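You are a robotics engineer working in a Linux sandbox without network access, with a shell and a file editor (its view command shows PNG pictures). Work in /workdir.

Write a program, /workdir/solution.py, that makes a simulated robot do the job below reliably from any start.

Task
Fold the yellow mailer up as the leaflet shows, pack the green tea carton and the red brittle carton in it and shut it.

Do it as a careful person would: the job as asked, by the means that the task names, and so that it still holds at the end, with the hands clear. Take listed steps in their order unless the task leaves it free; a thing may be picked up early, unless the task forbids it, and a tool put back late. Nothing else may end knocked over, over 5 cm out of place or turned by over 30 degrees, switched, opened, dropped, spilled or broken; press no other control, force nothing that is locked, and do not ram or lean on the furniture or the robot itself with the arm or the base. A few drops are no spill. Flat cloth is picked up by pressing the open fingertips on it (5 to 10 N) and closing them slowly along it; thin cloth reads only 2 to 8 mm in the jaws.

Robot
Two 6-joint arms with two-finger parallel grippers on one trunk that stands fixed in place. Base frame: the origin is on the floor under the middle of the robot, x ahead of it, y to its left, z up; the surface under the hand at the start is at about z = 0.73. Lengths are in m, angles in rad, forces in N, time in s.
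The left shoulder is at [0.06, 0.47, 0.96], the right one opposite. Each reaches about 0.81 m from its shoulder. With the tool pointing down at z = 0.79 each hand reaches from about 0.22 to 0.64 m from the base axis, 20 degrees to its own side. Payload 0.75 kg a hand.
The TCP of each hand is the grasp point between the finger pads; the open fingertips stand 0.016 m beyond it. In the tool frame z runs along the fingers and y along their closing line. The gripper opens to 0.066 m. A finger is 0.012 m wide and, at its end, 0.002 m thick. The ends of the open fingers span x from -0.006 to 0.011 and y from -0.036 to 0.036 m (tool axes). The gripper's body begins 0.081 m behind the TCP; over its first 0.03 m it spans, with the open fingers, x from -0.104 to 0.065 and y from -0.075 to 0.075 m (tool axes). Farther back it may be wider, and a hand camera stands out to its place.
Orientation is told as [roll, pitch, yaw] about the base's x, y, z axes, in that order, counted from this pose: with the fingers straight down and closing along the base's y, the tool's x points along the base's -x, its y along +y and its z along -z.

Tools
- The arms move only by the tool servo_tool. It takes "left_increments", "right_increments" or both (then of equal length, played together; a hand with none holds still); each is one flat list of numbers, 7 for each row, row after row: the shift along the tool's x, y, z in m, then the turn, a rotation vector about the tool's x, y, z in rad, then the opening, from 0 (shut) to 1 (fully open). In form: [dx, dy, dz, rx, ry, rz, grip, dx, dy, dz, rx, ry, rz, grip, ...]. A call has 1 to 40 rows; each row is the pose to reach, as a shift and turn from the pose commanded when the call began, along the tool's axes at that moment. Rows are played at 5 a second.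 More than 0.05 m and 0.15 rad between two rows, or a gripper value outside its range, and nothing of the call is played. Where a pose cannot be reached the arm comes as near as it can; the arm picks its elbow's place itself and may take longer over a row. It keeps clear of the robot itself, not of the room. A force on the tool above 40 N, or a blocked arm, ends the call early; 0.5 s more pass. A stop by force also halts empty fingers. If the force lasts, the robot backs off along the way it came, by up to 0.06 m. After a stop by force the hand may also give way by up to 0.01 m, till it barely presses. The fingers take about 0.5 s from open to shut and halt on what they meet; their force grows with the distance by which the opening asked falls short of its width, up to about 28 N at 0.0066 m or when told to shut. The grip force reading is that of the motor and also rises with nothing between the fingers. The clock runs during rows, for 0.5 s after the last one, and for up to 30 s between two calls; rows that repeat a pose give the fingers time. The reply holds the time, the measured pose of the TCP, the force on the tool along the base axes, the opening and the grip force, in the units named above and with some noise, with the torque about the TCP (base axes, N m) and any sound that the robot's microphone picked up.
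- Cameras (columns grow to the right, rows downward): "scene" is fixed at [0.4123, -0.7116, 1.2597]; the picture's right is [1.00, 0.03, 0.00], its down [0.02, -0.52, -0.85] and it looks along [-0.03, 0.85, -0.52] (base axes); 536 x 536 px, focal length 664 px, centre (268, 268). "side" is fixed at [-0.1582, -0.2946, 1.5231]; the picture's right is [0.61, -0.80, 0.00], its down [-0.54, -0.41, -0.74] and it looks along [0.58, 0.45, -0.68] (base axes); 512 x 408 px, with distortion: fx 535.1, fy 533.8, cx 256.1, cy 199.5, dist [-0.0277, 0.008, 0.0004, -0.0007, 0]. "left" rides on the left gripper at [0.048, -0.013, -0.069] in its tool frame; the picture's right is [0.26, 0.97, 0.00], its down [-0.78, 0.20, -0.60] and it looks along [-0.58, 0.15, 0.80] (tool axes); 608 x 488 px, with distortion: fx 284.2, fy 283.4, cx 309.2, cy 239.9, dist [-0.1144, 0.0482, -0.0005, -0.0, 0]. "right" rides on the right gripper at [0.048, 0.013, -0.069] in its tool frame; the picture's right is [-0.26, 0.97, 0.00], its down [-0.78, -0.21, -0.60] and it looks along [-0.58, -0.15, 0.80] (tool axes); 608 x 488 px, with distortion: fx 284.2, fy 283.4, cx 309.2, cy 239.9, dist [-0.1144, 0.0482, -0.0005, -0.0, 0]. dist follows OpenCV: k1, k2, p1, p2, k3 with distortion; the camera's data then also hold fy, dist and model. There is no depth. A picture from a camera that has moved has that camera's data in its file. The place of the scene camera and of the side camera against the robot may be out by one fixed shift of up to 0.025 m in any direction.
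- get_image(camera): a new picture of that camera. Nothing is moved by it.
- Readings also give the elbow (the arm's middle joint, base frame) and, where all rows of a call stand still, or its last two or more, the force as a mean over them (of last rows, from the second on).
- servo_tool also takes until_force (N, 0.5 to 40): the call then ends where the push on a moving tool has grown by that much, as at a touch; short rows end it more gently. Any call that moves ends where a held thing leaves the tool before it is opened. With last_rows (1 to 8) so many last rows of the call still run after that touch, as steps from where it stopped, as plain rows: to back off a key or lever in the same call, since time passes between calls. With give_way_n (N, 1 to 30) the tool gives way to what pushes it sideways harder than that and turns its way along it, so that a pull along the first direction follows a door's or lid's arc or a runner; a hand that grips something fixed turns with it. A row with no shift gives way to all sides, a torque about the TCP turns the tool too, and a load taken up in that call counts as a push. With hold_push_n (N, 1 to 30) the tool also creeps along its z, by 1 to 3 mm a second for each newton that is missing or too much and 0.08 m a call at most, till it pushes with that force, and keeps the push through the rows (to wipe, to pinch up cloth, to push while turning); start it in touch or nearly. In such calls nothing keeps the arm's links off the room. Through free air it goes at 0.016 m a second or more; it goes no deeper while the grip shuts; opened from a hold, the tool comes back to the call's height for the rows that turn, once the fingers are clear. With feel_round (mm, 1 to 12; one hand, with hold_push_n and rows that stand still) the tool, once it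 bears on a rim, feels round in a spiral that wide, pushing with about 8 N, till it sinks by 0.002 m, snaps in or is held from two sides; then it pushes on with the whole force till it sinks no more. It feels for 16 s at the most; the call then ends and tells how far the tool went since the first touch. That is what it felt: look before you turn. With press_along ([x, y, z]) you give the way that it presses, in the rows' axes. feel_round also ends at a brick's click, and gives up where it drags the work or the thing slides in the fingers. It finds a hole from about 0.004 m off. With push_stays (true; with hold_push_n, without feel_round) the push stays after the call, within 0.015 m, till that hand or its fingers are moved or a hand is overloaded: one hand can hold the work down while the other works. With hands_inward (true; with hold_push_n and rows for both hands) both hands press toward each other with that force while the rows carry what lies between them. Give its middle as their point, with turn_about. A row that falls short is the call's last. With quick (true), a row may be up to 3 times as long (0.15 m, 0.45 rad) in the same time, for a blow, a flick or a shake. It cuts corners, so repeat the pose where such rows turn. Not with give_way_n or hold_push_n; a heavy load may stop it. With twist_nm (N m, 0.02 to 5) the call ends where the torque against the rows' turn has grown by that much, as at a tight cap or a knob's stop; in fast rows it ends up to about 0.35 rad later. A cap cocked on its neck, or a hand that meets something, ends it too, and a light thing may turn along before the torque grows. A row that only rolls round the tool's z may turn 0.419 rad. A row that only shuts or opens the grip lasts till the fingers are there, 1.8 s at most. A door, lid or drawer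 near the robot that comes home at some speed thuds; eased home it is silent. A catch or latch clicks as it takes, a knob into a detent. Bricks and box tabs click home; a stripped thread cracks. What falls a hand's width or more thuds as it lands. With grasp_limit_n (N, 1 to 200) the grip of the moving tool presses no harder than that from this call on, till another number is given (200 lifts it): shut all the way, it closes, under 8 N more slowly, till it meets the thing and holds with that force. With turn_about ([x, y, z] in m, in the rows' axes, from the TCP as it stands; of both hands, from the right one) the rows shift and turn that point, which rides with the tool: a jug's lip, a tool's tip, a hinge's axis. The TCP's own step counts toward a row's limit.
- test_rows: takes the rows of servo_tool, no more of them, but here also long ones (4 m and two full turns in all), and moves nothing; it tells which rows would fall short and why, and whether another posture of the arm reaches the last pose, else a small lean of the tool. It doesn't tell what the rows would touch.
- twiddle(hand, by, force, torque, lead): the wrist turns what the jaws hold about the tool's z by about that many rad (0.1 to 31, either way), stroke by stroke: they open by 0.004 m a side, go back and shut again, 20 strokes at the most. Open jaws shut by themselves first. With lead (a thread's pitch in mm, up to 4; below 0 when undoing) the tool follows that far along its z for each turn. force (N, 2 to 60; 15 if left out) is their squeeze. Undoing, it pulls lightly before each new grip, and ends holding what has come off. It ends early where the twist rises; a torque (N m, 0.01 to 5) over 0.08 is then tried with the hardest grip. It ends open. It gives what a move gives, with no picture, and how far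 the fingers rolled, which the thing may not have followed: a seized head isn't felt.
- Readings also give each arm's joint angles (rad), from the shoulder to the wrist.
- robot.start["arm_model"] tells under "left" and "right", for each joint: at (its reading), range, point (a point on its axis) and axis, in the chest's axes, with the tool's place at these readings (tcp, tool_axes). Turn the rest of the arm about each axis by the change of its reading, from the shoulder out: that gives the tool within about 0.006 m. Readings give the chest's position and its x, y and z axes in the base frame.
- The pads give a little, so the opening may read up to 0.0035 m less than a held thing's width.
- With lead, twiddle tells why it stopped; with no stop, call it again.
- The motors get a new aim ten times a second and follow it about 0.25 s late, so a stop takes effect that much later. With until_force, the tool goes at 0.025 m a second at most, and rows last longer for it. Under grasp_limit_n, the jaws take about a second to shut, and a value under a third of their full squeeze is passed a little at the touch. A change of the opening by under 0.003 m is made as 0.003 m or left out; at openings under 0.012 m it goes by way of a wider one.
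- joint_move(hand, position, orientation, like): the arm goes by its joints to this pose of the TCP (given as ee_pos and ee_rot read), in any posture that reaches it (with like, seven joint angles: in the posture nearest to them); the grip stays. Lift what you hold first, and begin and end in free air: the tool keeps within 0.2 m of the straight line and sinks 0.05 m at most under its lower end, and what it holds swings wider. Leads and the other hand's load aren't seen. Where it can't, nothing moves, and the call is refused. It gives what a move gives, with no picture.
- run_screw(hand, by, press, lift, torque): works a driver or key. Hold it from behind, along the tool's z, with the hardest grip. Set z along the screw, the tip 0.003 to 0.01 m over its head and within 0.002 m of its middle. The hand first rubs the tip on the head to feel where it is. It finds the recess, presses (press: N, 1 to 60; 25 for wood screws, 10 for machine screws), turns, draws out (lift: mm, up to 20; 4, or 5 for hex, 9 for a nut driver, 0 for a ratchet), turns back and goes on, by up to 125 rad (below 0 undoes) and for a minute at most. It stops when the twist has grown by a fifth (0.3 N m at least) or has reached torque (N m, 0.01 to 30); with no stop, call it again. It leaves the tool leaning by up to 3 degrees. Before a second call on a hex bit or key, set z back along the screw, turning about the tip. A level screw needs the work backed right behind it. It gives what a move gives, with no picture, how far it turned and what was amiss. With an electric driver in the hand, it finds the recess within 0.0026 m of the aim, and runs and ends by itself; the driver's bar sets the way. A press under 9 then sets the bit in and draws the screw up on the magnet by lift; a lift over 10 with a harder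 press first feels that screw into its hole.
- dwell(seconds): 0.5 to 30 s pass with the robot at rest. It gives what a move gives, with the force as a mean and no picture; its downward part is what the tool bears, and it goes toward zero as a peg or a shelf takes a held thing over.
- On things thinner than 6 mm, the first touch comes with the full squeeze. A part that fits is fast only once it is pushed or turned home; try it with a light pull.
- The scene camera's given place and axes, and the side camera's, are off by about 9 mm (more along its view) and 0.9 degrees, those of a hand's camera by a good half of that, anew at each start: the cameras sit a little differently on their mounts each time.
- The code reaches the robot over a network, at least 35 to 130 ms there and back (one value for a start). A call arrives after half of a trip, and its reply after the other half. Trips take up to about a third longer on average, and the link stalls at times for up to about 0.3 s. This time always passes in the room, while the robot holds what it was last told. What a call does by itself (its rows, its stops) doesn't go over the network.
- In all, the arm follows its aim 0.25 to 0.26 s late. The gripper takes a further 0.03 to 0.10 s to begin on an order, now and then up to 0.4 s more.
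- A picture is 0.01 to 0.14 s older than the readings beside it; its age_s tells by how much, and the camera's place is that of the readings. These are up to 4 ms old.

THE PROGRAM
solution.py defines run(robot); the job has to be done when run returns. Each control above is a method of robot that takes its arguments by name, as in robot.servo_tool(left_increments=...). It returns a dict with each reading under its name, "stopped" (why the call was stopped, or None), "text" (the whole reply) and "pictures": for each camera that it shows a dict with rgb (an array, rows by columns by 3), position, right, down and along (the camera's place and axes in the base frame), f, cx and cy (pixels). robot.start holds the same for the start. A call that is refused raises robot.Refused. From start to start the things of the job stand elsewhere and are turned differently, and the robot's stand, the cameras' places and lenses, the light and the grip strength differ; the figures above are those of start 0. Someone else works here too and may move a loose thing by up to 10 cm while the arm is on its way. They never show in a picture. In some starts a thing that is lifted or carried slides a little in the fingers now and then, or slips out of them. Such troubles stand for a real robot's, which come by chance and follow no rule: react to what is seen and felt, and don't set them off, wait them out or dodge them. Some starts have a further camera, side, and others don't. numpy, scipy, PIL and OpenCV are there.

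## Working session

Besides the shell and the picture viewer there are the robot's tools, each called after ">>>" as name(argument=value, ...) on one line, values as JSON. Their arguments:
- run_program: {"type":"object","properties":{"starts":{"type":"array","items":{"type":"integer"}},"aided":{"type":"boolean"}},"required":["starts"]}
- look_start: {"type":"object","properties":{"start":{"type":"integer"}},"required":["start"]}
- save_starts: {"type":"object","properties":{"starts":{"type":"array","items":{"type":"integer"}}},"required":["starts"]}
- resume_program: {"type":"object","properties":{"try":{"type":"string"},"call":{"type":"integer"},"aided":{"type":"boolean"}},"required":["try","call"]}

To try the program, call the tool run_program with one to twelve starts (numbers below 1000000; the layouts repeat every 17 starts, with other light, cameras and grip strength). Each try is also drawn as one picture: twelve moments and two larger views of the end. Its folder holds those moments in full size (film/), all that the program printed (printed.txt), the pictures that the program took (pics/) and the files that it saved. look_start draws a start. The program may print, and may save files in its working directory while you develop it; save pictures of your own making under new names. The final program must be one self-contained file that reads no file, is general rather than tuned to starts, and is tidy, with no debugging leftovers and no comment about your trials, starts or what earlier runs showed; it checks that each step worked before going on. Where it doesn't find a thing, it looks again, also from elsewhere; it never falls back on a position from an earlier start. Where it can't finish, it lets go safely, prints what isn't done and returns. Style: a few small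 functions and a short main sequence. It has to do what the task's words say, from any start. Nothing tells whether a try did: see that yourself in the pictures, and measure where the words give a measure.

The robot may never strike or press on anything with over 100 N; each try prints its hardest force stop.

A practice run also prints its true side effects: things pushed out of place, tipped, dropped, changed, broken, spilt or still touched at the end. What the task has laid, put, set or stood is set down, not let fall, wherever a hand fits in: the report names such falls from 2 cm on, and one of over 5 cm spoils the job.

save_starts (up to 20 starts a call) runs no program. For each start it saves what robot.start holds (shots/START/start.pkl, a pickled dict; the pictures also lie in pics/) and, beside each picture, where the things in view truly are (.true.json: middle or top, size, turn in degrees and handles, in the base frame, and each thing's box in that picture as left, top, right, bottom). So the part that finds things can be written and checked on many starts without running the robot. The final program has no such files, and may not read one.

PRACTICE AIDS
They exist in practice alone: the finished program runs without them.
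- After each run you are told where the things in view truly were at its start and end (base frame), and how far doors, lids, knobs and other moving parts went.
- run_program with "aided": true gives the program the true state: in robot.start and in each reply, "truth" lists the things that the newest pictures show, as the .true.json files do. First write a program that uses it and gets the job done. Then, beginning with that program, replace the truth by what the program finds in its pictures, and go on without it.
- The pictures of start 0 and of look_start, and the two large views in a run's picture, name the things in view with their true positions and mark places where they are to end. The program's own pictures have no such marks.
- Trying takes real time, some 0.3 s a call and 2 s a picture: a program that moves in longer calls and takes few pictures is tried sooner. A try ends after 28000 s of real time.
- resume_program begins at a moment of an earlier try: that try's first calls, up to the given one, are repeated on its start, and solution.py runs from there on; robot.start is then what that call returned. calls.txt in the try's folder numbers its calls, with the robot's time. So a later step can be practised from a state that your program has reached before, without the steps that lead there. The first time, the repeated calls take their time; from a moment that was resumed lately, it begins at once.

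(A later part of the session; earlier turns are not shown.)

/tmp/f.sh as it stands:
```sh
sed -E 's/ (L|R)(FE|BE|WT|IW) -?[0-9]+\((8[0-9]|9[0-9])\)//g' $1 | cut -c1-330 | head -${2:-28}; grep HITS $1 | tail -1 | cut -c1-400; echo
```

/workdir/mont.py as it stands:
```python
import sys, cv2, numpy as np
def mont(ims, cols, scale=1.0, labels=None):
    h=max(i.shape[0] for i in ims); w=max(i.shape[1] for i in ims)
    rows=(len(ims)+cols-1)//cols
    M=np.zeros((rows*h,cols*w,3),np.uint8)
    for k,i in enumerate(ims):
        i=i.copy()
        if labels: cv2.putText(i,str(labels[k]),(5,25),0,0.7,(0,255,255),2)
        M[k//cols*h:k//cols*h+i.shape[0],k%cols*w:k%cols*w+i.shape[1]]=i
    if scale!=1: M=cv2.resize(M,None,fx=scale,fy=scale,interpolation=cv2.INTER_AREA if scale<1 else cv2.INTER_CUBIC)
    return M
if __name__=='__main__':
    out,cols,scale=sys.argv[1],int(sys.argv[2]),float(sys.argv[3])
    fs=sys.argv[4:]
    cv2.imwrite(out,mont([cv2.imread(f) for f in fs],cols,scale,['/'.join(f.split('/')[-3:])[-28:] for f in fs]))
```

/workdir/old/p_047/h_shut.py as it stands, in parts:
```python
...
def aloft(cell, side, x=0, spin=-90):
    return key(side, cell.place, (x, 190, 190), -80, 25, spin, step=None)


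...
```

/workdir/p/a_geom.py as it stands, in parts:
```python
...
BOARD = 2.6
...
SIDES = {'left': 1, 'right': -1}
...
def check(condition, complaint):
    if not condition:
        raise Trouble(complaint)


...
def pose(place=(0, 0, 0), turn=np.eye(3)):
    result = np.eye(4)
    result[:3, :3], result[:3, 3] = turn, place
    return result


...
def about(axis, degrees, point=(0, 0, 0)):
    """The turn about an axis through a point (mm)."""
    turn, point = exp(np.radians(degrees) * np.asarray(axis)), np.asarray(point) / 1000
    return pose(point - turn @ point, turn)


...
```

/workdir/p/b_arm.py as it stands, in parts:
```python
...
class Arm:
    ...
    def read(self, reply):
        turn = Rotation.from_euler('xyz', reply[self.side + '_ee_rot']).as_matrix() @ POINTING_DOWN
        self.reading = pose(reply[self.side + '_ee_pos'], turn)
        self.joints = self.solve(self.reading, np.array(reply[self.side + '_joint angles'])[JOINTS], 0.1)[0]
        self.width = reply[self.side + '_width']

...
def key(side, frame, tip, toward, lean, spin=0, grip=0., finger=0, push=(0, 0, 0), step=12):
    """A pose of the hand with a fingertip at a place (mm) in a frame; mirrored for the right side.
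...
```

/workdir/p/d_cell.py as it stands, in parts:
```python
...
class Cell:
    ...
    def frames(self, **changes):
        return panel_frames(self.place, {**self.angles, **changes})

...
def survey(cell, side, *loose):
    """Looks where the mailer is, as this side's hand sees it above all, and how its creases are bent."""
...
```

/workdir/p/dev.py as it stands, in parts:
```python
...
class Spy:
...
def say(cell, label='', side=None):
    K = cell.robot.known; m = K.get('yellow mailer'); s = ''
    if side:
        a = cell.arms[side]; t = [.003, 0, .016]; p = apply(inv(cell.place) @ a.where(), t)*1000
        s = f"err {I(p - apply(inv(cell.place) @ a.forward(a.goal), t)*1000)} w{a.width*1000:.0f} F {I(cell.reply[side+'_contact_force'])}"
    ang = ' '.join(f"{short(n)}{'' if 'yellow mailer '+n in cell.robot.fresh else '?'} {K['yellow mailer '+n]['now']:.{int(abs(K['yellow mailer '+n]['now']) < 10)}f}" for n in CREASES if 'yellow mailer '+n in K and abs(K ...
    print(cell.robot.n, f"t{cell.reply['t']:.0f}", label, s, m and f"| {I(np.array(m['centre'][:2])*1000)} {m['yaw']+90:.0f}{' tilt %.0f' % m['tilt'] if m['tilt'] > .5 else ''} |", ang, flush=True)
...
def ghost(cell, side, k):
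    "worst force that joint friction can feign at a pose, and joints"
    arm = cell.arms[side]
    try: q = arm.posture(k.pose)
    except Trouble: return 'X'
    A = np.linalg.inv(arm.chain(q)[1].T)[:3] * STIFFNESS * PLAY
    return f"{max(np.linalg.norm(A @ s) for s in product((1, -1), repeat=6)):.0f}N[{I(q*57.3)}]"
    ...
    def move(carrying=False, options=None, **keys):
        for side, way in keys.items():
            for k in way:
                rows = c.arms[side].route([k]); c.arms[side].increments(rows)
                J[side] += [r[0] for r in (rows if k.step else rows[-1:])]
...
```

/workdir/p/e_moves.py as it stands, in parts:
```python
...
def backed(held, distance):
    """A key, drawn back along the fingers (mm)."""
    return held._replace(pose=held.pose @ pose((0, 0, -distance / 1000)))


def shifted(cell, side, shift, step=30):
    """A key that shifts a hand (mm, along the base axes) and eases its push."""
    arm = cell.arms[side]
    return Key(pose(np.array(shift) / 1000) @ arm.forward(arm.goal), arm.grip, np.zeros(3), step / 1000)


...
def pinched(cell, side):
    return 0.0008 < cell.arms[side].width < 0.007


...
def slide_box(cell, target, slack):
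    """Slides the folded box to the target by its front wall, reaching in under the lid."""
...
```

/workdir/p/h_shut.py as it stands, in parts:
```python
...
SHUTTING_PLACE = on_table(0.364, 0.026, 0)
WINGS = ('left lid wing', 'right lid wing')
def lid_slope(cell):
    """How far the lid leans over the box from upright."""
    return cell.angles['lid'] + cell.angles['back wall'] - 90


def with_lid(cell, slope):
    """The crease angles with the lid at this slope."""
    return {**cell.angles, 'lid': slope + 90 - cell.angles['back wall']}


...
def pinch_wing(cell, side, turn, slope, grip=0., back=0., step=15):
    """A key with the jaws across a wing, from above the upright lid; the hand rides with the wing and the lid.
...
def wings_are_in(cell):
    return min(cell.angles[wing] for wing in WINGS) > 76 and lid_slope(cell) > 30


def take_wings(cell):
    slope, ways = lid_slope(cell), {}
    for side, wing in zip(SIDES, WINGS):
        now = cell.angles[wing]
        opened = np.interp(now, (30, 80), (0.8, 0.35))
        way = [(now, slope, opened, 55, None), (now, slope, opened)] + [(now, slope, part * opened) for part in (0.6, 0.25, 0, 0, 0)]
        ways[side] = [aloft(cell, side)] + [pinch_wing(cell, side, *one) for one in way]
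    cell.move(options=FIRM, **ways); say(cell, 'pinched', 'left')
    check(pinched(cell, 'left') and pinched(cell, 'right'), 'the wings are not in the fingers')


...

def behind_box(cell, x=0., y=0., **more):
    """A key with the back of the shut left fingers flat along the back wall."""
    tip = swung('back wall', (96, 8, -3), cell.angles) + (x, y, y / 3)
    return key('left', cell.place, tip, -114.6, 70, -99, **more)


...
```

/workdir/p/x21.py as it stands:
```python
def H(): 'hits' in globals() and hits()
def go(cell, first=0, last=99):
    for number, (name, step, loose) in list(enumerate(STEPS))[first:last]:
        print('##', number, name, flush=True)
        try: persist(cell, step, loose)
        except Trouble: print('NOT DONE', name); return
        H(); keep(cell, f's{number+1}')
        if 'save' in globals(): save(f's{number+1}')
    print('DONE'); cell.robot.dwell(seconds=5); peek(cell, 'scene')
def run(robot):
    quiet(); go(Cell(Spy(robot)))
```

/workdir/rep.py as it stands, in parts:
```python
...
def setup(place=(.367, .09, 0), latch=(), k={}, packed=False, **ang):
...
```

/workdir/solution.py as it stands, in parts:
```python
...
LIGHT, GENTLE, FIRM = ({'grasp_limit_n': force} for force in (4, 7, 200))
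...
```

```bash
cd /workdir; grep -n "rest\|kc" sim.py | head -30
```

```text
29:def build(st, th, kc, mu, M=None, MUG=-.228):
33:        A.append(f'<mesh name="{n}" vertex="{S(np.array(V)/1000)}"/>'); k = kc*L/1000*57.3
71:    def __init__(s, n=9, kc=0.03, mu=.25, yld=23.5, place=None, keep=0.56):
77:        s.m = m = mujoco.MjModel.from_xml_string(build(st, th, kc, mu, pose([*place[:2], .73], exp([0, 0, np.radians(place[2])])), mug)); s.d = d = mujoco.MjData(m)
84:        s.rest = np.zeros((2, len(s.ci))); s.frames = []; s.every = None; s.hits = {}; s.views = [(-150, 35), (-90, 5), (180, 10)]; s.calls = 0
95:            R = s.rest[0]; R = np.where(q > 0, np.maximum(R, fast), np.minimum(R, np.where(fast < 0, fast, R))); R = R + np.where(q > 0, np.maximum(slow-R, 0), 0)*0.01/3.5; R = np.minimum(R, q+s.yld*1.2)
96:            s.rest = np.array([R, np.clip(s.rest[1], q-.0105, q+.0105)]); band = np.clip(.14*(R-.8), 0, .11); m.qpos_spring[s.ci] = (s.rest[0]-band+2*s.rest[1])/3; J = [m.joint(n).id for n in s.names] if not hasattr(s, 'J') else s.J; s.J = J; m.dof_frictionloss[m.jnt_dofadr[J]] = np.abs(band)*m.jnt_stiffness[J]/3+1e-7
169:        return pickle.dumps((s.d.qpos.copy(), s.d.qvel.copy(), s.d.time, s.d.eq_active.copy(), s.rest, s.m.actuator_forcerange.copy(), s.cmd, s.aim, s.f, s.g, s.gf))
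171:        s.d.qpos[:], s.d.qvel[:], s.d.time, s.d.eq_active[:], s.rest, s.m.actuator_forcerange[:], s.cmd, s.aim, s.f, s.g, s.gf = pickle.loads(x); mujoco.mj_forward(s.m, s.d); s.start = dict(s.start, **s.reply())
```

```bash
cd /workdir && cat > /tmp/a.py <<'E'
setup((.364,.026,0), ('left','right'), dict(mu=.4, kc=.018), True, FW=89, BW=90, TF=58)
for slope in (0,10,20,30,36,42):
    for turn in (0,20,40,60):
        print(slope, turn, [ghost(cell, s, pinch_wing(cell, s, turn, slope)) for s in SIDES])
E
python3 rep.py p/x21.py "exec(open('/tmp/a.py').read())"; sed -n 60,168p sim.py
```

```text
0 0 ['16N[33,23,98,28,48,-74]', '17N[38,28,90,26,49,-67]']
0 20 ['16N[37,19,106,23,36,-49]', '16N[43,24,98,18,38,-40]']
0 40 ['15N[43,16,110,6,29,-11]', '16N[49,22,100,1,33,-2]']
0 60 ['15N[50,17,109,-16,32,32]', '16N[54,23,98,-17,37,36]']
10 0 ['16N[36,18,108,26,34,-75]', '16N[42,23,99,21,35,-65]']
10 20 ['15N[42,15,115,15,22,-44]', '16N[47,20,106,7,24,-31]']
10 40 ['15N[48,14,118,-20,17,14]', '16N[53,20,108,-23,22,21]']
10 60 ['15N[55,16,116,-45,25,62]', '16N[59,22,105,-41,31,60]']
20 0 ['15N[41,14,117,21,19,-72]', '16N[46,20,108,11,21,-57]']
20 20 ['15N[46,13,123,-20,8,-10]', '16N[52,18,114,-28,13,2]']
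20 40 ['15N[54,14,125,-79,15,73]', '15N[58,20,115,-66,20,63]']
20 60 ['15N[61,17,122,-79,28,97]', '15N[64,23,111,-69,32,89]']
30 0 ['16N[45,13,124,-17,5,-36]', '16N[51,18,115,-30,10,-18]']
30 20 ['16N[51,14,129,-118,13,88]', '15N[57,19,120,-94,15,69]']
30 40 ['15N[59,17,130,-113,27,108]', '15N[63,22,120,-99,28,96]']
30 60 ['15N[66,22,126,-100,38,120]', '15N[69,27,115,-90,40,111]']
36 0 ['17N[48,13,128,-118,8,65]', '16N[54,18,119,-85,10,37]']
36 20 ['X', '15N[59,21,123,-113,23,87]']
36 40 ['15N[62,20,132,-120,36,117]', '15N[66,25,122,-109,36,107]']
36 60 ['15N[68,25,127,-107,46,129]', '15N[71,30,116,-98,46,120]']
42 0 ['16N[51,14,132,45,-17,-98]', '15N[57,19,122,-113,17,64]']
42 20 ['X', '15N[62,23,125,-121,31,96]']
42 40 ['15N[64,24,133,-124,45,122]', '15N[68,28,123,-115,44,113]']
42 60 ['15N[71,30,128,-111,54,135]', '15N[73,34,116,-103,53,126]']
        for f in (1, -1): x += f'<body name="{h} f{f}" gravcomp="1"><joint name="{h} f{f}" type="slide" axis="0 {f} 0" range="0 0.033" damping="30" armature="0.3"/>' + G(f'finger{f}', f'type="mesh" mesh="finger{f}"') + G(f'p finger{f}', f'type="mesh" mesh="pad{f}"').replace(f'friction="{mu}"', 'friction="1.2"') + '</body>'
        EQ.append(f'<joint joint1="{h} f1" joint2="{h} f-1" solref="0.004 1" solimp="0.99 0.999 0.001"/>'); EX.append((f'{h} f1', f'{h} f-1'))
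        ACT.append(f'<position name="{h} grip" joint="{h} f1" kp="17000" forcerange="-56 56"/>')
        W.append(x + '</body>'*7)
    return f'''<mujoco><compiler angle="radian"/><option timestep="0.002" integrator="implicitfast" cone="elliptic" impratio="20" noslip_iterations="3"/>
<default><geom solref="0.004 1" solimp="0.98 0.995 0.001"/></default><asset>{"".join(A)}</asset>
<worldbody><geom name="table" type="plane" pos="0 0 0.73" size="2 2 .1" friction="0.38" rgba="0.45 0.3 0.22 1"/><geom name="shelf" type="box" pos="0.02 0 0.815" size="0.14 0.6 0.018" rgba=".3 .3 .3 1"/><body pos="{LEAF} 0.135 0.73" euler="0 0 0.1"><body euler="0 0.44 0"><geom name="leaflet" type="box" pos="0.003 0 0.16" size="0.003 0.19 0.16" rgba=".5 .5 .5 1"/></body></body><body><geom name="tray" type="box" pos="0.4 {MUG-.07} 0.738" size="0.22 0.11 0.008" rgba=".5 .5 .5 1"/><geom name="mugs" type="box" pos="0.38 {MUG-.065} 0.77" size="0.12 0.065 0.04" rgba=".5 .5 .5 1"/></body>{"".join(W)}</worldbody>
<contact>{"".join(f'<exclude body1="{a}" body2="{b}"/>' for a, b in EX)}</contact><equality>{"".join(EQ)}</equality><actuator>{"".join(ACT)}</actuator></mujoco>'''
class Refused(Exception): pass
class Robot:
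    Refused = Refused
    def __init__(s, n=9, kc=0.03, mu=.25, yld=23.5, place=None, keep=0.56):
        s.keep = keep
        st = load_start(n); th = load_truth(n); t = th['yellow mailer']; s.yld = np.radians(yld)
        mug = -.228 if place else -MUGS[n % 17]
        global LEAF; LEAF = .61 if place else max(.61, t['centre'][0] + .31)
        place = place or (*t['centre'][:2], t['yaw']+90)
        s.m = m = mujoco.MjModel.from_xml_string(build(st, th, kc, mu, pose([*place[:2], .73], exp([0, 0, np.radians(place[2])])), mug)); s.d = d = mujoco.MjData(m)
        s.kin = {h: Kin(st, h) for h in ('left', 'right')}; s.names = [n for n in PAN if n != 'base']
        s.ci = np.array([m.joint(n).qposadr[0] for n in s.names]); s.qi = {h: np.array([m.joint(f'{h}{i}').qposadr[0] for i in range(6)]) for h in s.kin}
        s.ai = {h: m.actuator(h+'0').id for h in s.kin}; s.cmd = {}; s.aim = {}; s.f = {}; s.g = {}; s.gf = {}
        for h, k in s.kin.items():
            s.aim[h] = k.at.copy(); s.f[h] = k.at.copy(); s.cmd[h] = k.T0; s.g[h] = 1.; s.gf[h] = 1.
            d.joint(h+' f1').qpos = d.joint(h+' f-1').qpos = .033
        s.rest = np.zeros((2, len(s.ci))); s.frames = []; s.every = None; s.hits = {}; s.views = [(-150, 35), (-90, 5), (180, 10)]; s.calls = 0
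        N = [m.geom(i).name for i in range(m.ngeom)]; arm = lambda n: n.split()[-1] in ('upper', 'fore', 'rail', 'motor', 'block', 'cam', 'finger1', 'finger-1')
        s.pairs = [(a, b) for a in range(m.ngeom) for b in range(m.ngeom) if arm(N[a]) and (not arm(N[b]) and N[b] != 'slots' and ('finger' not in N[a] or N[b] in ('shelf', 'leaflet', 'tray', 'mugs')) and 'upper' not in N[a] or arm(N[b]) and N[a][0] == 'l' and N[b][0] == 'r')]
        s.step(0.3); s.start = dict(st, **s.reply())
    def step(s, dt):
        m, d = s.m, s.d
        for _ in range(round(dt/0.01)):
            for h in s.kin:
                s.f[h] += (s.aim[h]-s.f[h])*0.08; d.ctrl[s.ai[h]:s.ai[h]+6] = s.f[h]-BI
                s.gf[h] += np.clip(s.g[h]-s.gf[h], -.02, .02); d.ctrl[s.ai[h]+6] = s.gf[h]*.033 - (.003 if s.gf[h] < 1e-6 else 0)
            q = d.qpos[s.ci]; a = np.abs(q); fast = np.sign(q)*np.clip(s.keep*(a-.21), 0, 9); slow = np.sign(q)*np.clip(s.keep*1.17*(a-.21), 0, 9)
            R = s.rest[0]; R = np.where(q > 0, np.maximum(R, fast), np.minimum(R, np.where(fast < 0, fast, R))); R = R + np.where(q > 0, np.maximum(slow-R, 0), 0)*0.01/3.5; R = np.minimum(R, q+s.yld*1.2)
            s.rest = np.array([R, np.clip(s.rest[1], q-.0105, q+.0105)]); band = np.clip(.14*(R-.8), 0, .11); m.qpos_spring[s.ci] = (s.rest[0]-band+2*s.rest[1])/3; J = [m.joint(n).id for n in s.names] if not hasattr(s, 'J') else s.J; s.J = J; m.dof_frictionloss[m.jnt_dofadr[J]] = np.abs(band)*m.jnt_stiffness[J]/3+1e-7
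            mujoco.mj_step(m, d, 5)
            for h in s.kin:
                e = m.equality(h+' tab').id
                if not d.eq_active[e] and np.linalg.norm(d.site(h+' tab').xpos-d.site(h+' slot').xpos) < .0015: d.eq_active[e] = 1; s.heard = 'heard: click, click'
        f = np.zeros(6)
        for i, (a, b) in enumerate(d.contact.geom):
            na, nb = m.geom(a).name, m.geom(b).name; arm = [n.split()[-1] in ('upper', 'fore', 'rail', 'motor', 'block', 'cam', 'finger1', 'finger-1') for n in (na, nb)]
            if any(arm): mujoco.mj_contactForce(m, d, i, f); key = f'{na}/{nb}'; s.hits[key] = max(s.hits.get(key, 0), f[0], 0)
        for a, b in s.pairs:
            if np.linalg.norm(d.geom_xpos[a]-d.geom_xpos[b]) < m.geom_rbound[a]+m.geom_rbound[b]+.012 or b == 0:
                x = mujoco.mj_geomDistance(m, d, a, b, .012, None)
                if 0 < x < .012: key = f'{m.geom(a).name}/{m.geom(b).name}'; s.hits[key] = max(s.hits.get(key, -99), -x*1000)
        if s.every and d.time >= s.next: s.snap(); s.next = d.time + s.every - 1e-6
    def film(s, every): s.every = every; s.next = s.d.time
    def snap(s): s.frames.append((s.d.time, s.d.qpos.copy()))
    def T(s, n): b = s.d.body(n); return pose(b.xpos, b.xmat.reshape(3, 3))
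    def angles(s): return dict(zip(s.names, np.degrees(s.d.qpos[s.ci])))
    def reply(s):
        d = s.d; r = dict(t=d.time, stopped=None, text=s.__dict__.pop('heard', ''))
        for h, k in s.kin.items():
            q = d.qpos[s.qi[h]]; T = k.fk(q); r[h+'_ee_pos'] = T[:3, 3]; r[h+'_ee_rot'] = to_rpy(T[:3, :3]); r[h+'_joint angles'] = np.insert(q, 2, 0)
            r[h+'_width'] = float(2*d.joint(h+' f1').qpos[0]); r[h+'_finger_force'] = abs(d.actuator(h+' grip').force[0])/2
            r[h+'_contact_force'] = (-np.linalg.pinv(k.jac(q).T) @ (KP*(s.f[h]-BI-q)))[:3].round(1)
        def ent(n, name, c):
            T = s.T(n); return dict(name=name, centre=(T @ np.r_[c, 1])[:3], yaw=np.degrees(np.arctan2(T[1, 0], T[0, 0])), tilt=np.degrees(np.arccos(min(1, T[2, 2]))))
        r['truth'] = [ent('base', 'yellow mailer', [0, 0, .0013])] + [ent(n, n, [0, 0, 0]) for n in ('green tea carton', 'red brittle carton')]
        r['truth'][0]['yaw'] -= 90
        r['truth'] += [dict(name='yellow mailer '+n, now=a) for n, a in s.angles().items()]
        return r
    def servo_tool(s, left_increments=None, right_increments=None, grasp_limit_n=None, **kw):
        R = {h: np.reshape(r, (-1, 7)) for h, r in (('left', left_increments), ('right', right_increments)) if r is not None}; s.calls += 1
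        for h, r in R.items():
            if len(r) > 40: raise Refused('rows')
            P = [np.eye(4)] + [pose(x[:3], exp(x[3:6])) for x in r]
            for a, b in zip(P, P[1:]):
                e = diff(a, b); roll = np.linalg.norm((inv(a) @ b)[:2, 2]) < 1e-4 and np.linalg.norm(e[:3]) < 1e-4
                if np.linalg.norm(e[:3]) > .05 or np.linalg.norm(e[3:]) > (.419 if roll else .15): raise Refused(f'step {e}')
            if grasp_limit_n: s.m.actuator(h+' grip').forcerange = np.array([-2, 2])*min(28, grasp_limit_n)
        C = dict(s.cmd)
        for i in range(len(next(iter(R.values())))):
            Q = {}
            for h, r in R.items():
                s.cmd[h] = C[h] @ pose(r[i, :3], exp(r[i, 3:6])); Q[h], e = s.kin[h].ik(s.cmd[h], s.aim[h]); s.g[h] = r[i, 6]
                if e > 1e-3: print('   SHORT', h, i, e)
            for w in (.5, 1):
                for h in R: s.aim[h] = s.aim[h] + (Q[h]-s.aim[h])*w
                s.step(.1)
        for _ in range(6): s.step(.1)
        return s.reply()
    def dwell(s, seconds): s.step(seconds); return s.reply()
    def get_image(s, camera):
        p = dict(s.start['pictures'][camera]); C = pose(p['position'], Rot.from_matrix(np.array([p['right'], p['down'], p['along']]).T).as_matrix())
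        if camera in s.kin: C = s.T(camera+' tool') @ inv(s.kin[camera].T0) @ C
        H, W = p['rgb'].shape[:2]; k = 2 if camera in s.kin else 1
        if camera not in _R:
            uv = (np.mgrid[:H//k, :W//k][::-1].reshape(2, -1).T+.5)*k-.5
            xy = cv2.undistortPoints(uv[:, None], np.array([[p['f'], 0, p['cx']], [0, p.get('fy', p['f']), p['cy']], [0, 0, 1.]]), np.array(p.get('dist', [0.]*5), float))[:, 0]
            _R[camera] = np.c_[xy, np.ones(len(xy))]
        rays = _R[camera] @ C[:3, :3].T; o = C[:3, 3]; m, d = s.m, s.d
        Z = np.where(rays[:, 2] < -1e-3, (.73-o[2])/np.minimum(rays[:, 2], -1e-3), 99); im = np.where((Z < 99)[:, None], [[95., 62, 44]], [[120., 120, 120]]); rn = rays/np.linalg.norm(rays, axis=1)[:, None]
        for g in range(1, m.ngeom):
            if m.geom(g).name in (camera+' cam', 'slots') or m.geom(g).name.split()[-1] in ('fore', 'upper') and camera in s.kin and m.geom(g).name.startswith(camera): continue
            V = hull(m, g)[0] @ d.geom_xmat[g].reshape(3, 3).T + d.geom_xpos[g]; c = V.mean(0)-o; rad = np.linalg.norm(V-V.mean(0), axis=1).max(); dist = np.linalg.norm(c)
            ix = np.arange(len(rays)) if dist <= rad else np.flatnonzero(rn @ c > np.sqrt(dist**2-rad**2))
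            if not len(ix): continue
            E = np.unique(ConvexHull(V).equations.round(6), axis=0); den = rays[ix] @ E[:, :3].T; t = -(E[:, :3] @ o + E[:, 3])/(den+1e-15)
            tin = np.where(den < 0, t, -9); face = tin.argmax(1); tin = tin.max(1); hit = (tin < np.where(den > 0, t, 99).min(1)) & (tin > 0) & (tin < Z[ix])
            col = m.geom_rgba[g, :3]*200 if m.geom_rgba[g, 0] > .6 or m.geom_rgba[g, 0] < .2 else np.full(3, 45.)
            Z[ix[hit]] = tin[hit]; im[ix[hit]] = col*(0.62+0.33*(E[face[hit], :3] @ [-.35, -.45, .8]))[:, None]
        p.update(rgb=cv2.resize(np.uint8(im).reshape(H//k, W//k, 3), (W, H)), position=C[:3, 3], right=C[:3, 0], down=C[:3, 1], along=C[:3, 2]); s.last = p['rgb']
        return dict(s.reply(), pictures={camera: p})
    def dump(s):
```

```bash
cd /workdir && cp p/h_shut.py old/h_shut_handover.py && python3 - <<'E'
import re
s = open('p/h_shut.py').read()
a = s.index('def take_wings'); b = s.index('def behind_box')
new = '''def take_wings(cell, *sides):
    slope, ways = lid_slope(cell), {}
    for side in sides:
        now = cell.angles[side + ' lid wing']
        opened = np.interp(now, (30, 80), (0.8, 0.35))
        way = [(now, slope, opened, 55, None), (now, slope, opened)] + [(now, slope, part * opened) for part in (0.6, 0.25, 0, 0, 0)]
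        ways[side] = [aloft(cell, side)] + [pinch_wing(cell, side, *one) for one in way]
    cell.move(options=FIRM, **ways); say(cell, 'pinched', sides[0])
    check(all(pinched(cell, side) for side in sides), 'the wings are not in the fingers')


def set_lid(cell, high, deepest=80):
    """Bends the lid well down by its left wing, so that it will sink over the wings by itself, and hands it to the right hand."""
    def at(slope, grip=0., back=0., step=15):
        angles = {**with_lid(cell, slope), 'left lid wing': np.interp(slope, (40, 80), (0, -12))}
        return backed(key('left', cell.frames(**angles)['left lid wing'], (192, 108, BOARD / 2), -96, 90, 0, grip, step=step), back)
    now = lid_slope(cell)
    way = [at(now, 1, 70, None), at(now, 1, step=20)] + [at(now, grip) for grip in (0.6, 0.3, 0, 0, 0)]
    cell.move(options=FIRM, left=way, right=[aloft(cell, 'right')]); say(cell, 'side pinch', 'left')
    check(pinched(cell, 'left'), 'the wing is not in the fingers')
    cell.move(left=[at(slope) for slope in np.linspace(now, deepest, 10)[1:]] + [at(deepest)] * 20); say(cell, 'lid down', 'left')
    cell.move(left=[at(slope) for slope in np.linspace(deepest, high, 9)[1:]]); say(cell, 'lid up', 'left')
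    cell.angles = {**with_lid(cell, high), 'left lid wing': 0}
    survey(cell, 'right')
    take_wings(cell, 'right')
    cell.move(left=[at(high, grip) for grip in (0.3, 0.7, 0.7)] + [at(high, 0.7, 70, 25)]); say(cell, 'handed', 'left')


def tuck_wings(cell, high=12, low=40, angle=94):
    """Pinches both wings, turns them in at once, so that the box feels no net twist, and takes them down into the box."""
    def both(keys, options=None):
        cell.move(options=options, **{side: [pinch_wing(cell, side, *one) for one in keys] for side in SIDES})
    slide_box(cell, SHUTTING_PLACE, 0.01)
    if cell.angles['left lid wing'] < 30:
        set_lid(cell, high)
        take_wings(cell, 'left')
    else:
        take_wings(cell, *SIDES)
    cell.move(**{side: [pinch_wing(cell, side, turn, high) for turn in np.linspace(cell.angles[wing], 68, 11)] for side, wing in zip(SIDES, WINGS)}); say(cell, 'twist', 'left')
    both([(68, high)] * 2 + [(turn, high) for turn in np.linspace(68, angle, 7)], GENTLE); say(cell, 'cocked', 'left'); say(cell, 'cocked', 'right')
    both([(angle, lowered) for lowered in np.linspace(high, low, 9)[1:]] + [(angle, low)] * 3); say(cell, 'low', 'left')
    both([(88, low, 0.15), (84, low, 0.3), (84, low, 0.3), (84, low - 2, 0.3, 36)], FIRM); say(cell, 'wings free', 'left')
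    cell.move(**{side: [shifted(cell, side, (0, sign * 50, 8)), shifted(cell, side, (0, sign * 110, 40))] for side, sign in SIDES.items()})
    cell.angles = {**with_lid(cell, low - 3), **dict.fromkeys(WINGS, 87)}
    survey(cell, 'right', 'lid', *WINGS)
    check(wings_are_in(cell), 'the wings are not inside')


def over_box(cell, tip, tilt, width=0., push=(0, 0, 0), step=8):
    """A key for the right hand from above, with the jaws along x and the front fingertip at a place."""
    frame = cell.place @ pose(tip / 1000) @ about((0, -1, 0), tilt)
    held = key('right', frame, (width / 2, 0, 2), -90, 32, -90, width / 66, step=step)
    return held._replace(push=cell.place[:3, :3] @ push)


'''
open('p/h_shut.py','w').write(s[:a] + new + s[b:])
E
time python3 rep.py p/x21.py "setup((.364,.026,0), ('left','right'), dict(mu=.4, kc=.018), True, FW=89, BW=90, TF=58); cell.clicks=0; r.film(3); shut(cell)" > /tmp/o.txt 2>&1; /tmp/f.sh /tmp/o.txt
```

```text
real	0m13.588s
user	0m15.096s
sys	0m0.195s
bash: /tmp/f.sh: Permission denied
```

```bash
cd /workdir && bash /tmp/f.sh /tmp/o.txt
```

```text
1 t7 side pinch err 3,-1,4 w1 F -6,4,8 | 361,26 1 | FW 87 BW 83 lid 6.9 TF 57 LFE 90 LBE 90 LOW 89 LWT 90 LIW 90 RFE 90 RBE 90 ROW 89 RWT 90 RIW 90
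2 t15 lid down err -1,-1,1 w2 F 4,-1,-6 | 364,38 -7 | BW 91 lid 78 LWT 95 LIW 85 LLW -10 RWT 94 RIW 86 RLW -14
3 t19 lid up err 3,-1,9 w2 F -10,1,13 | 324,81 -33 tilt 4 | BW 82 lid 29 LWT 93 LLW 31 RLW -2.8
7   SEE 59 0.51 326,85,-34 moved -38,59,-34 vs 2,5,-1 BW 81 lid 27 LLW 0(31)
8 t26 pinched err 0,0,0 w-2 F -6,-13,5 | 325,67 -25 tilt 14 | lid 38 LWT 91 LIW 89 LLW 22 RWT 92
   HITS LLW/l.f 57 LLW/l.p f 72 lid/l.f 63
Traceback (most recent call last):
  File "/workdir/rep.py", line 31, in <module>
    try: exec(sys.argv[2])
         ~~~~^^^^^^^^^^^^^
  File "<string>", line 1, in <module>
  File "/workdir/p/h_shut.py", line 159, in shut
    tuck_wings(cell)
    ~~~~~~~~~~^^^^^^
  File "/workdir/p/h_shut.py", line 90, in tuck_wings
    set_lid(cell, high)
    ~~~~~~~^^^^^^^^^^^^
  File "/workdir/p/h_shut.py", line 80, in set_lid
    take_wings(cell, 'right')
    ~~~~~~~~~~^^^^^^^^^^^^^^^
  File "/workdir/p/h_shut.py", line 64, in take_wings
    check(all(pinched(cell, side) for side in sides), 'the wings are not in the fingers')
    ~~~~~^^^^^^^^^^^^^^^^^^^^^^^^^^^^^^^^^^^^^^^^^^^^^^^^^^^^^^^^^^^^^^^^^^^^^^^^^^^^^^^^
  File "/workdir/p/a_geom.py", line 30, in check
    raise Trouble(complaint)
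Trouble: the wings are not in the fingers
   HITS LLW/l.f 57 LLW/l.p f 72 lid/l.f 63
```

View /workdir/v/s.png

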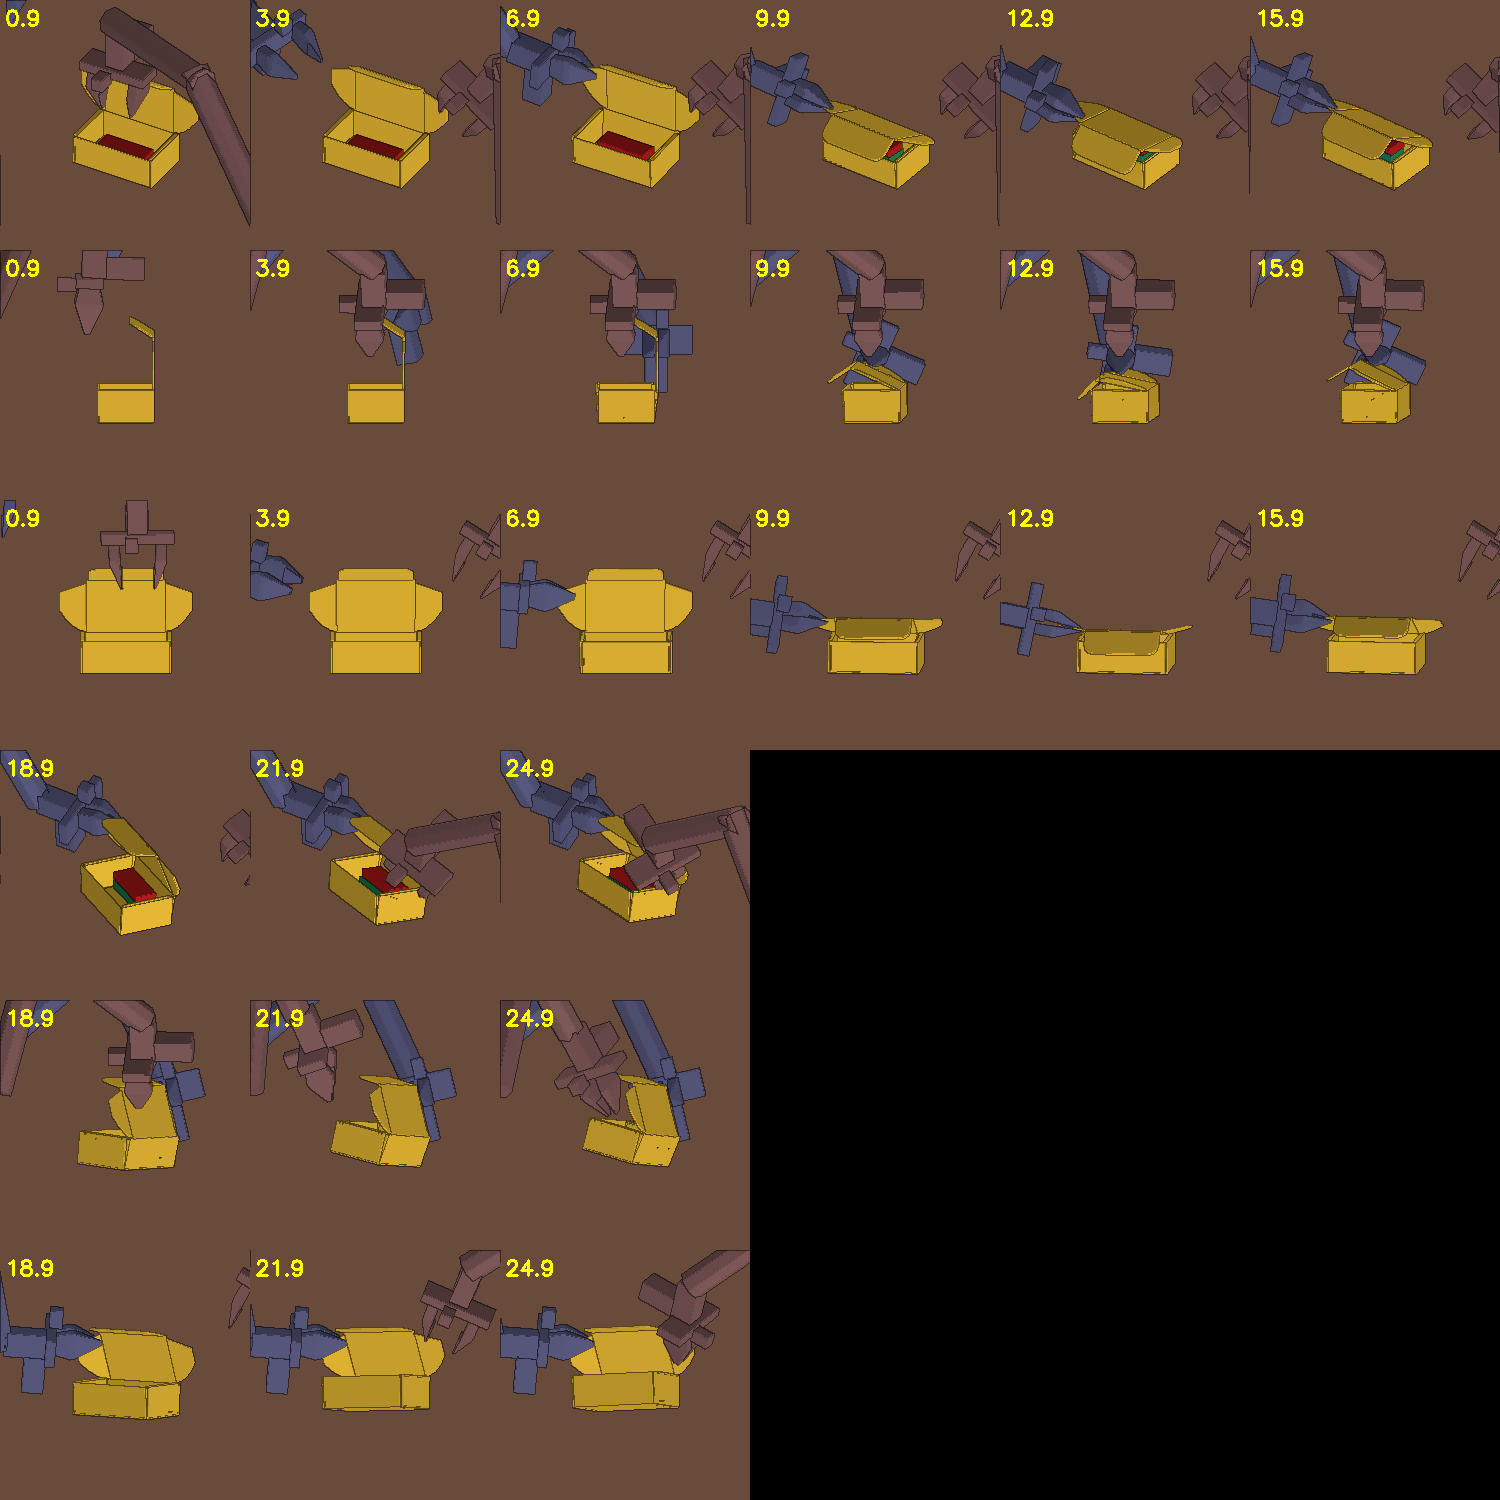

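```bash
cd /workdir && sed -n 28,59p sim.py | cut -c1-420
```

```text
MUGS = [.29,.31,.30,.29,.28,.25,.228,.285,.32,.32,.33,.31,.30,.31,.24,.30,.31]
def build(st, th, kc, mu, M=None, MUG=-.228):
    A = []; W = []; ACT = []; EQ = []; EX = []
    def panel(n):
        par, o, ax, L, P = PAN[n]; V = [(x, y, z) for x, y in P for z in (0, TH)]
        A.append(f'<mesh name="{n}" vertex="{S(np.array(V)/1000)}"/>'); k = kc*L/1000*57.3
        if par: j = f'<joint name="{n}" pos="{S(np.r_[o, TH/2]/1000)}" axis="{S(ax)}" stiffness="{3*k}" damping="{k*0.03}" armature="2e-5" frictionloss="1e-6" solreffriction="0.004 1" solimpfriction="0.999 0.9999 0.001" range="{-.1 if n == LID else -1.5} {1.92 if "inner" in n else 3.02}"/>'; pq = ''
        else: j = '<freejoint name="base"/>'; pq = f'pos="{S(M[:3, 3])}" quat="{S(quat(M[:3, :3]))}"'
        return f'<body name="{n}" {pq}>{j}<geom name="{n}" type="mesh" mesh="{n}" density="173" friction="{cardmu}" rgba="0.9 0.72 0.2 1"/>' + ''.join(panel(c) for c in PAN if PAN[c][0] == n) + '</body>'
    W.append(panel('base'))
    for side, s in (('left', 1), ('right', -1)):
        EX += [(side+' outer wall', side+' inner wall')]
        EQ.append(f'<connect name="{side} tab" site1="{side} tab" site2="{side} slot" active="false" solref="0.01 1"/>')
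        W[0] = W[0].replace(f'<geom name="{side} inner wall"', f'<site name="{side} tab" pos="0 {s*.2284} .0013"/><geom name="{side} tabs" type="box" pos="0 {s*.2295} .0013" size=".04 .0015 .0013" mass="0" contype="8" conaffinity="0" friction=".45" rgba="0.9 0.72 0.2 1"/><geom name="{side} inner wall"').replace('<geom name="base"', f'<site name="{side} slot" pos="0 {s*.0865} .003"/><geom name="base"')
    W[0] = W[0].replace('<geom name="base"', '<geom name="slots" type="box" pos="0 0 -.0024" size=".05 .0843 .005" mass="0" contype="0" conaffinity="8" friction=".45" rgba="0.9 0.72 0.2 1"/><geom name="base"')
    for n, size, m, col in (('green tea carton', (.0525, .022, .0095), .045, '0.1 0.5 0.3'), ('red brittle carton', (.055, .021, .0085), .075, '0.7 0.1 0.1')):
        t = th[n]; W.append(f'<body name="{n}" pos="{S([*t["centre"][:2], .73+size[2]])}" quat="{S(quat(exp([0, 0, np.radians(t["yaw"])])))}"><freejoint name="{n}"/><geom name="{n}" type="box" size="{S(size)}" mass="{m}" friction="0.38" rgba="{col} 1"/></body>')
    for f in (1, -1):
        A.append(f'<mesh name="finger{f}" vertex="{S((np.array(FINGER)+[0, .5, 0])*[1, f, 1]/1000)}"/>')
        A.append(f'<mesh name="pad{f}" vertex="{S(np.array([(x, y*f, 16-h) for x, h in ((-1.2, 1), (8.2, 1), (-16, 40), (19, 40)) for y in (0, 1.8)])/1000)}"/>')
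    for h in ('left', 'right'):
        k = Kin(st, h); x = ''; ct = 2 if h == 'left' else 4; col = '0.35 0.35 0.5 1' if h == 'left' else '0.5 0.35 0.35 1'
        G = lambda n, t: f'<geom name="{h} {n}" {t} rgba="{col}" friction="{mu}" priority="1" mass="0.02" contype="{ct}" conaffinity="{7-ct}"/>'
        cap = lambda n, a, b, r: G(n, f'type="capsule" fromto="{S(a)} {S(b)}" size="{r}"')
        box = lambda n, x0, x1, y0, y1, h0, h1: G(n, f'type="box" pos="{S(np.array([x0+x1, y0+y1, 32-h0-h1])/2000)}" size="{S(np.array([x1-x0, y1-y0, h1-h0])/2000)}"')
        for i in range(6):
            x += f'<body name="{h}{i}" gravcomp="1"><inertial pos="{S(k.pt[min(i+1, 5)])}" mass="{[.8, .6, .3, .3, .15, .3][i]}" diaginertia=".001 .001 .001"/><joint name="{h}{i}" pos="{S(k.pt[i])}" axis="{S(k.ax[i])}" ref="{k.at[i]}" frictionloss="{FR[i]*KP[i]}" damping="{KP[i]*0.09}" armature="{KP[i]*0.002}" solreffriction="0.004 1" solimpfriction="0.99 0.999 0.001"/>'
            ACT.append(f'<position name="{h}{i}" joint="{h}{i}" kp="{KP[i]}"/>')
            if i == 1: x += cap('upper', k.pt[1], k.pt[2], .03)
            if i == 3: x += cap('fore', k.pt[2], k.pt[4], .03)
        sy = -13 if h == 'left' else 13
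        x += f'<body name="{h} tool" pos="{S(k.T0[:3, 3])}" quat="{S(quat(k.T0[:3, :3]))}" gravcomp="1">' + box('rail', -28, 28, -75, 75, 97, 115) + box('motor', -35, 15, -20, 20, 115, 200) + box('block', -112, -35, -22, 22, 113, 155) + box('cam', 28, 65, sy-12, sy+12, 85, 110)
```

```bash
cd /workdir && python3 -c "import mujoco; print(mujoco.__version__)"; grep -n "^FINGER" sim.py | cut -c1-600; cp sim.py old/sim_a.py
python3 - <<'E'
s = open('/workdir/sim.py').read()
s = s.replace('noslip_iterations="3"/>', 'noslip_iterations="3"><flag multiccd="enable"/></option>')
s = s.replace('forcerange="-56 56"', 'forcerange="-24 24"').replace('min(28, grasp_limit_n)', 'min(12, grasp_limit_n)')
open('/workdir/sim.py','w').write(s)
E
time python3 rep.py p/x21.py "setup((.364,.026,0), ('left','right'), dict(mu=.4, kc=.018), True, FW=89, BW=90, TF=58); cell.clicks=0; r.film(3); shut(cell)" > /tmp/o.txt 2>&1; bash /tmp/f.sh /tmp/o.txt
```

```text
3.10.0
26:FINGER = [(x, y, 16-h) for x, y, h in [(-1.7, 0, 0), (8.7, 0, 0), (-1.7, 2, 0), (8.7, 2, 0), (-28, 4.6, 60), (28.5, 4.6, 58), (-26, 24, 52), (26, 24, 52), (-28, 25.5, 62), (28.5, 25.5, 62),
1 t7 side pinch err 1,-1,1 w2 F -9,4,9 | 361,28 -0 | FW 88 BW 87 lid 2.4 TF 58 LFE 90 LBE 90 LOW 89 LWT 90 LIW 90 RFE 90 RBE 90 ROW 89 RWT 90 RIW 90
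2 t15 lid down err 1,0,-1 w3 F 9,-2,-10 | 368,34 -1 | BW 91 lid 78 LWT 95 LIW 85 LLW -12 RLW -17
3 t19 lid up err 0,-1,3 w3 F -11,2,10 | 345,48 -9 | BW 82 lid 21 LLW 9.0 RLW -4.1
7   SEE 117 0.59 346,48,-9 moved -18,22,-9 vs 1,0,0 FW 85(88) BW 83 lid 20 LLW 0(9) RLW -0(-4)
8 t25 pinched err 0,1,1 w2 F -6,-9,4 | 342,51 -10 tilt 3 | lid 24 LWT 92 LIW 88 RLW -0.6
9 t27 handed err 0,0,0 w46 F 11,-3,-10 | 338,49 -7 tilt 3 | LLW 1.2 RLW 1.9
10 t35 pinched err 0,1,-1 w3 F -10,8,4 | 336,48 -9 tilt 9 | lid 31 LLW -0.7
11 t38 twist err -1,2,-2 w2 F -6,12,6 | 339,52 -11 tilt 6 | lid 27 TF 56 LLW 69 RLW 66
12 t41 cocked err 1,7,-4 w8 F -5,14,7 | 343,55 -11 tilt 7 | lid 29 TF 47 LLW 91 RLW 85
12 t41 cocked err 4,-3,3 w7 F -7,-18,8 | 343,55 -11 tilt 7 | 
13 t43 low err 1,7,-3 w9 F 4,2,9 | 348,55 -11 tilt 1 | lid 51 LLW 94 RLW 87
14 t45 wings free err 0,0,0 w20 F 6,-8,-13 | 346,50 -10 | lid 48 TF 54 LLW 87
19   SEE 129 0.71 344,50,-10 moved -1,2,-1 vs -1,0,0 lid 48 TF 55
20 t55 pinch err 3,-1,2 w2 F -6,8,11 | 347,48 -10 | lid 53
25   SEE 144 0.62 372,25,-6 moved 8,-1,-6 vs 0,1,0 lid 54
   HITS LLW/l.p f 30 LLW/l.f 28 RLW/r.p f 20 RLW/r.f 6 TF/r.f 1 TF/l.f 1 r.cam/shelf ~7mm FW/l.p f 14 l.rail/lid ~5mm LWT/l.f 1 l.rail/LLW ~8mm l.rail/TF ~8mm
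Traceback (most recent call last):
  File "/workdir/rep.py", line 31, in <module>
    try: exec(sys.argv[2])
         ~~~~^^^^^^^^^^^^^
  File "<string>", line 1, in <module>
  File "/workdir/p/h_shut.py", line 161, in shut
    steer_tuck(cell)
    ~~~~~~~~~~^^^^^^
  File "/workdir/p/h_shut.py", line 131, in steer_tuck
    cell.move(right=[key('right', cell.place, (-20, 110, 230), -50, 20, -90, 1, step=None), at(slope, tuck, 10, 50, None)],
    ~~~~~~~~~^^^^^^^^^^^^^^^^^^^^^^^^^^^^^^^^^^^^^^^^^^^^^^^^^^^^^^^^^^^^^^^^^^^^^^^^^^^^^^^^^^^^^^^^^^^^^^^^^^^^^^^^^^^^^^

real	0m31.057s
user	0m34.895s
sys	0m0.351s
```

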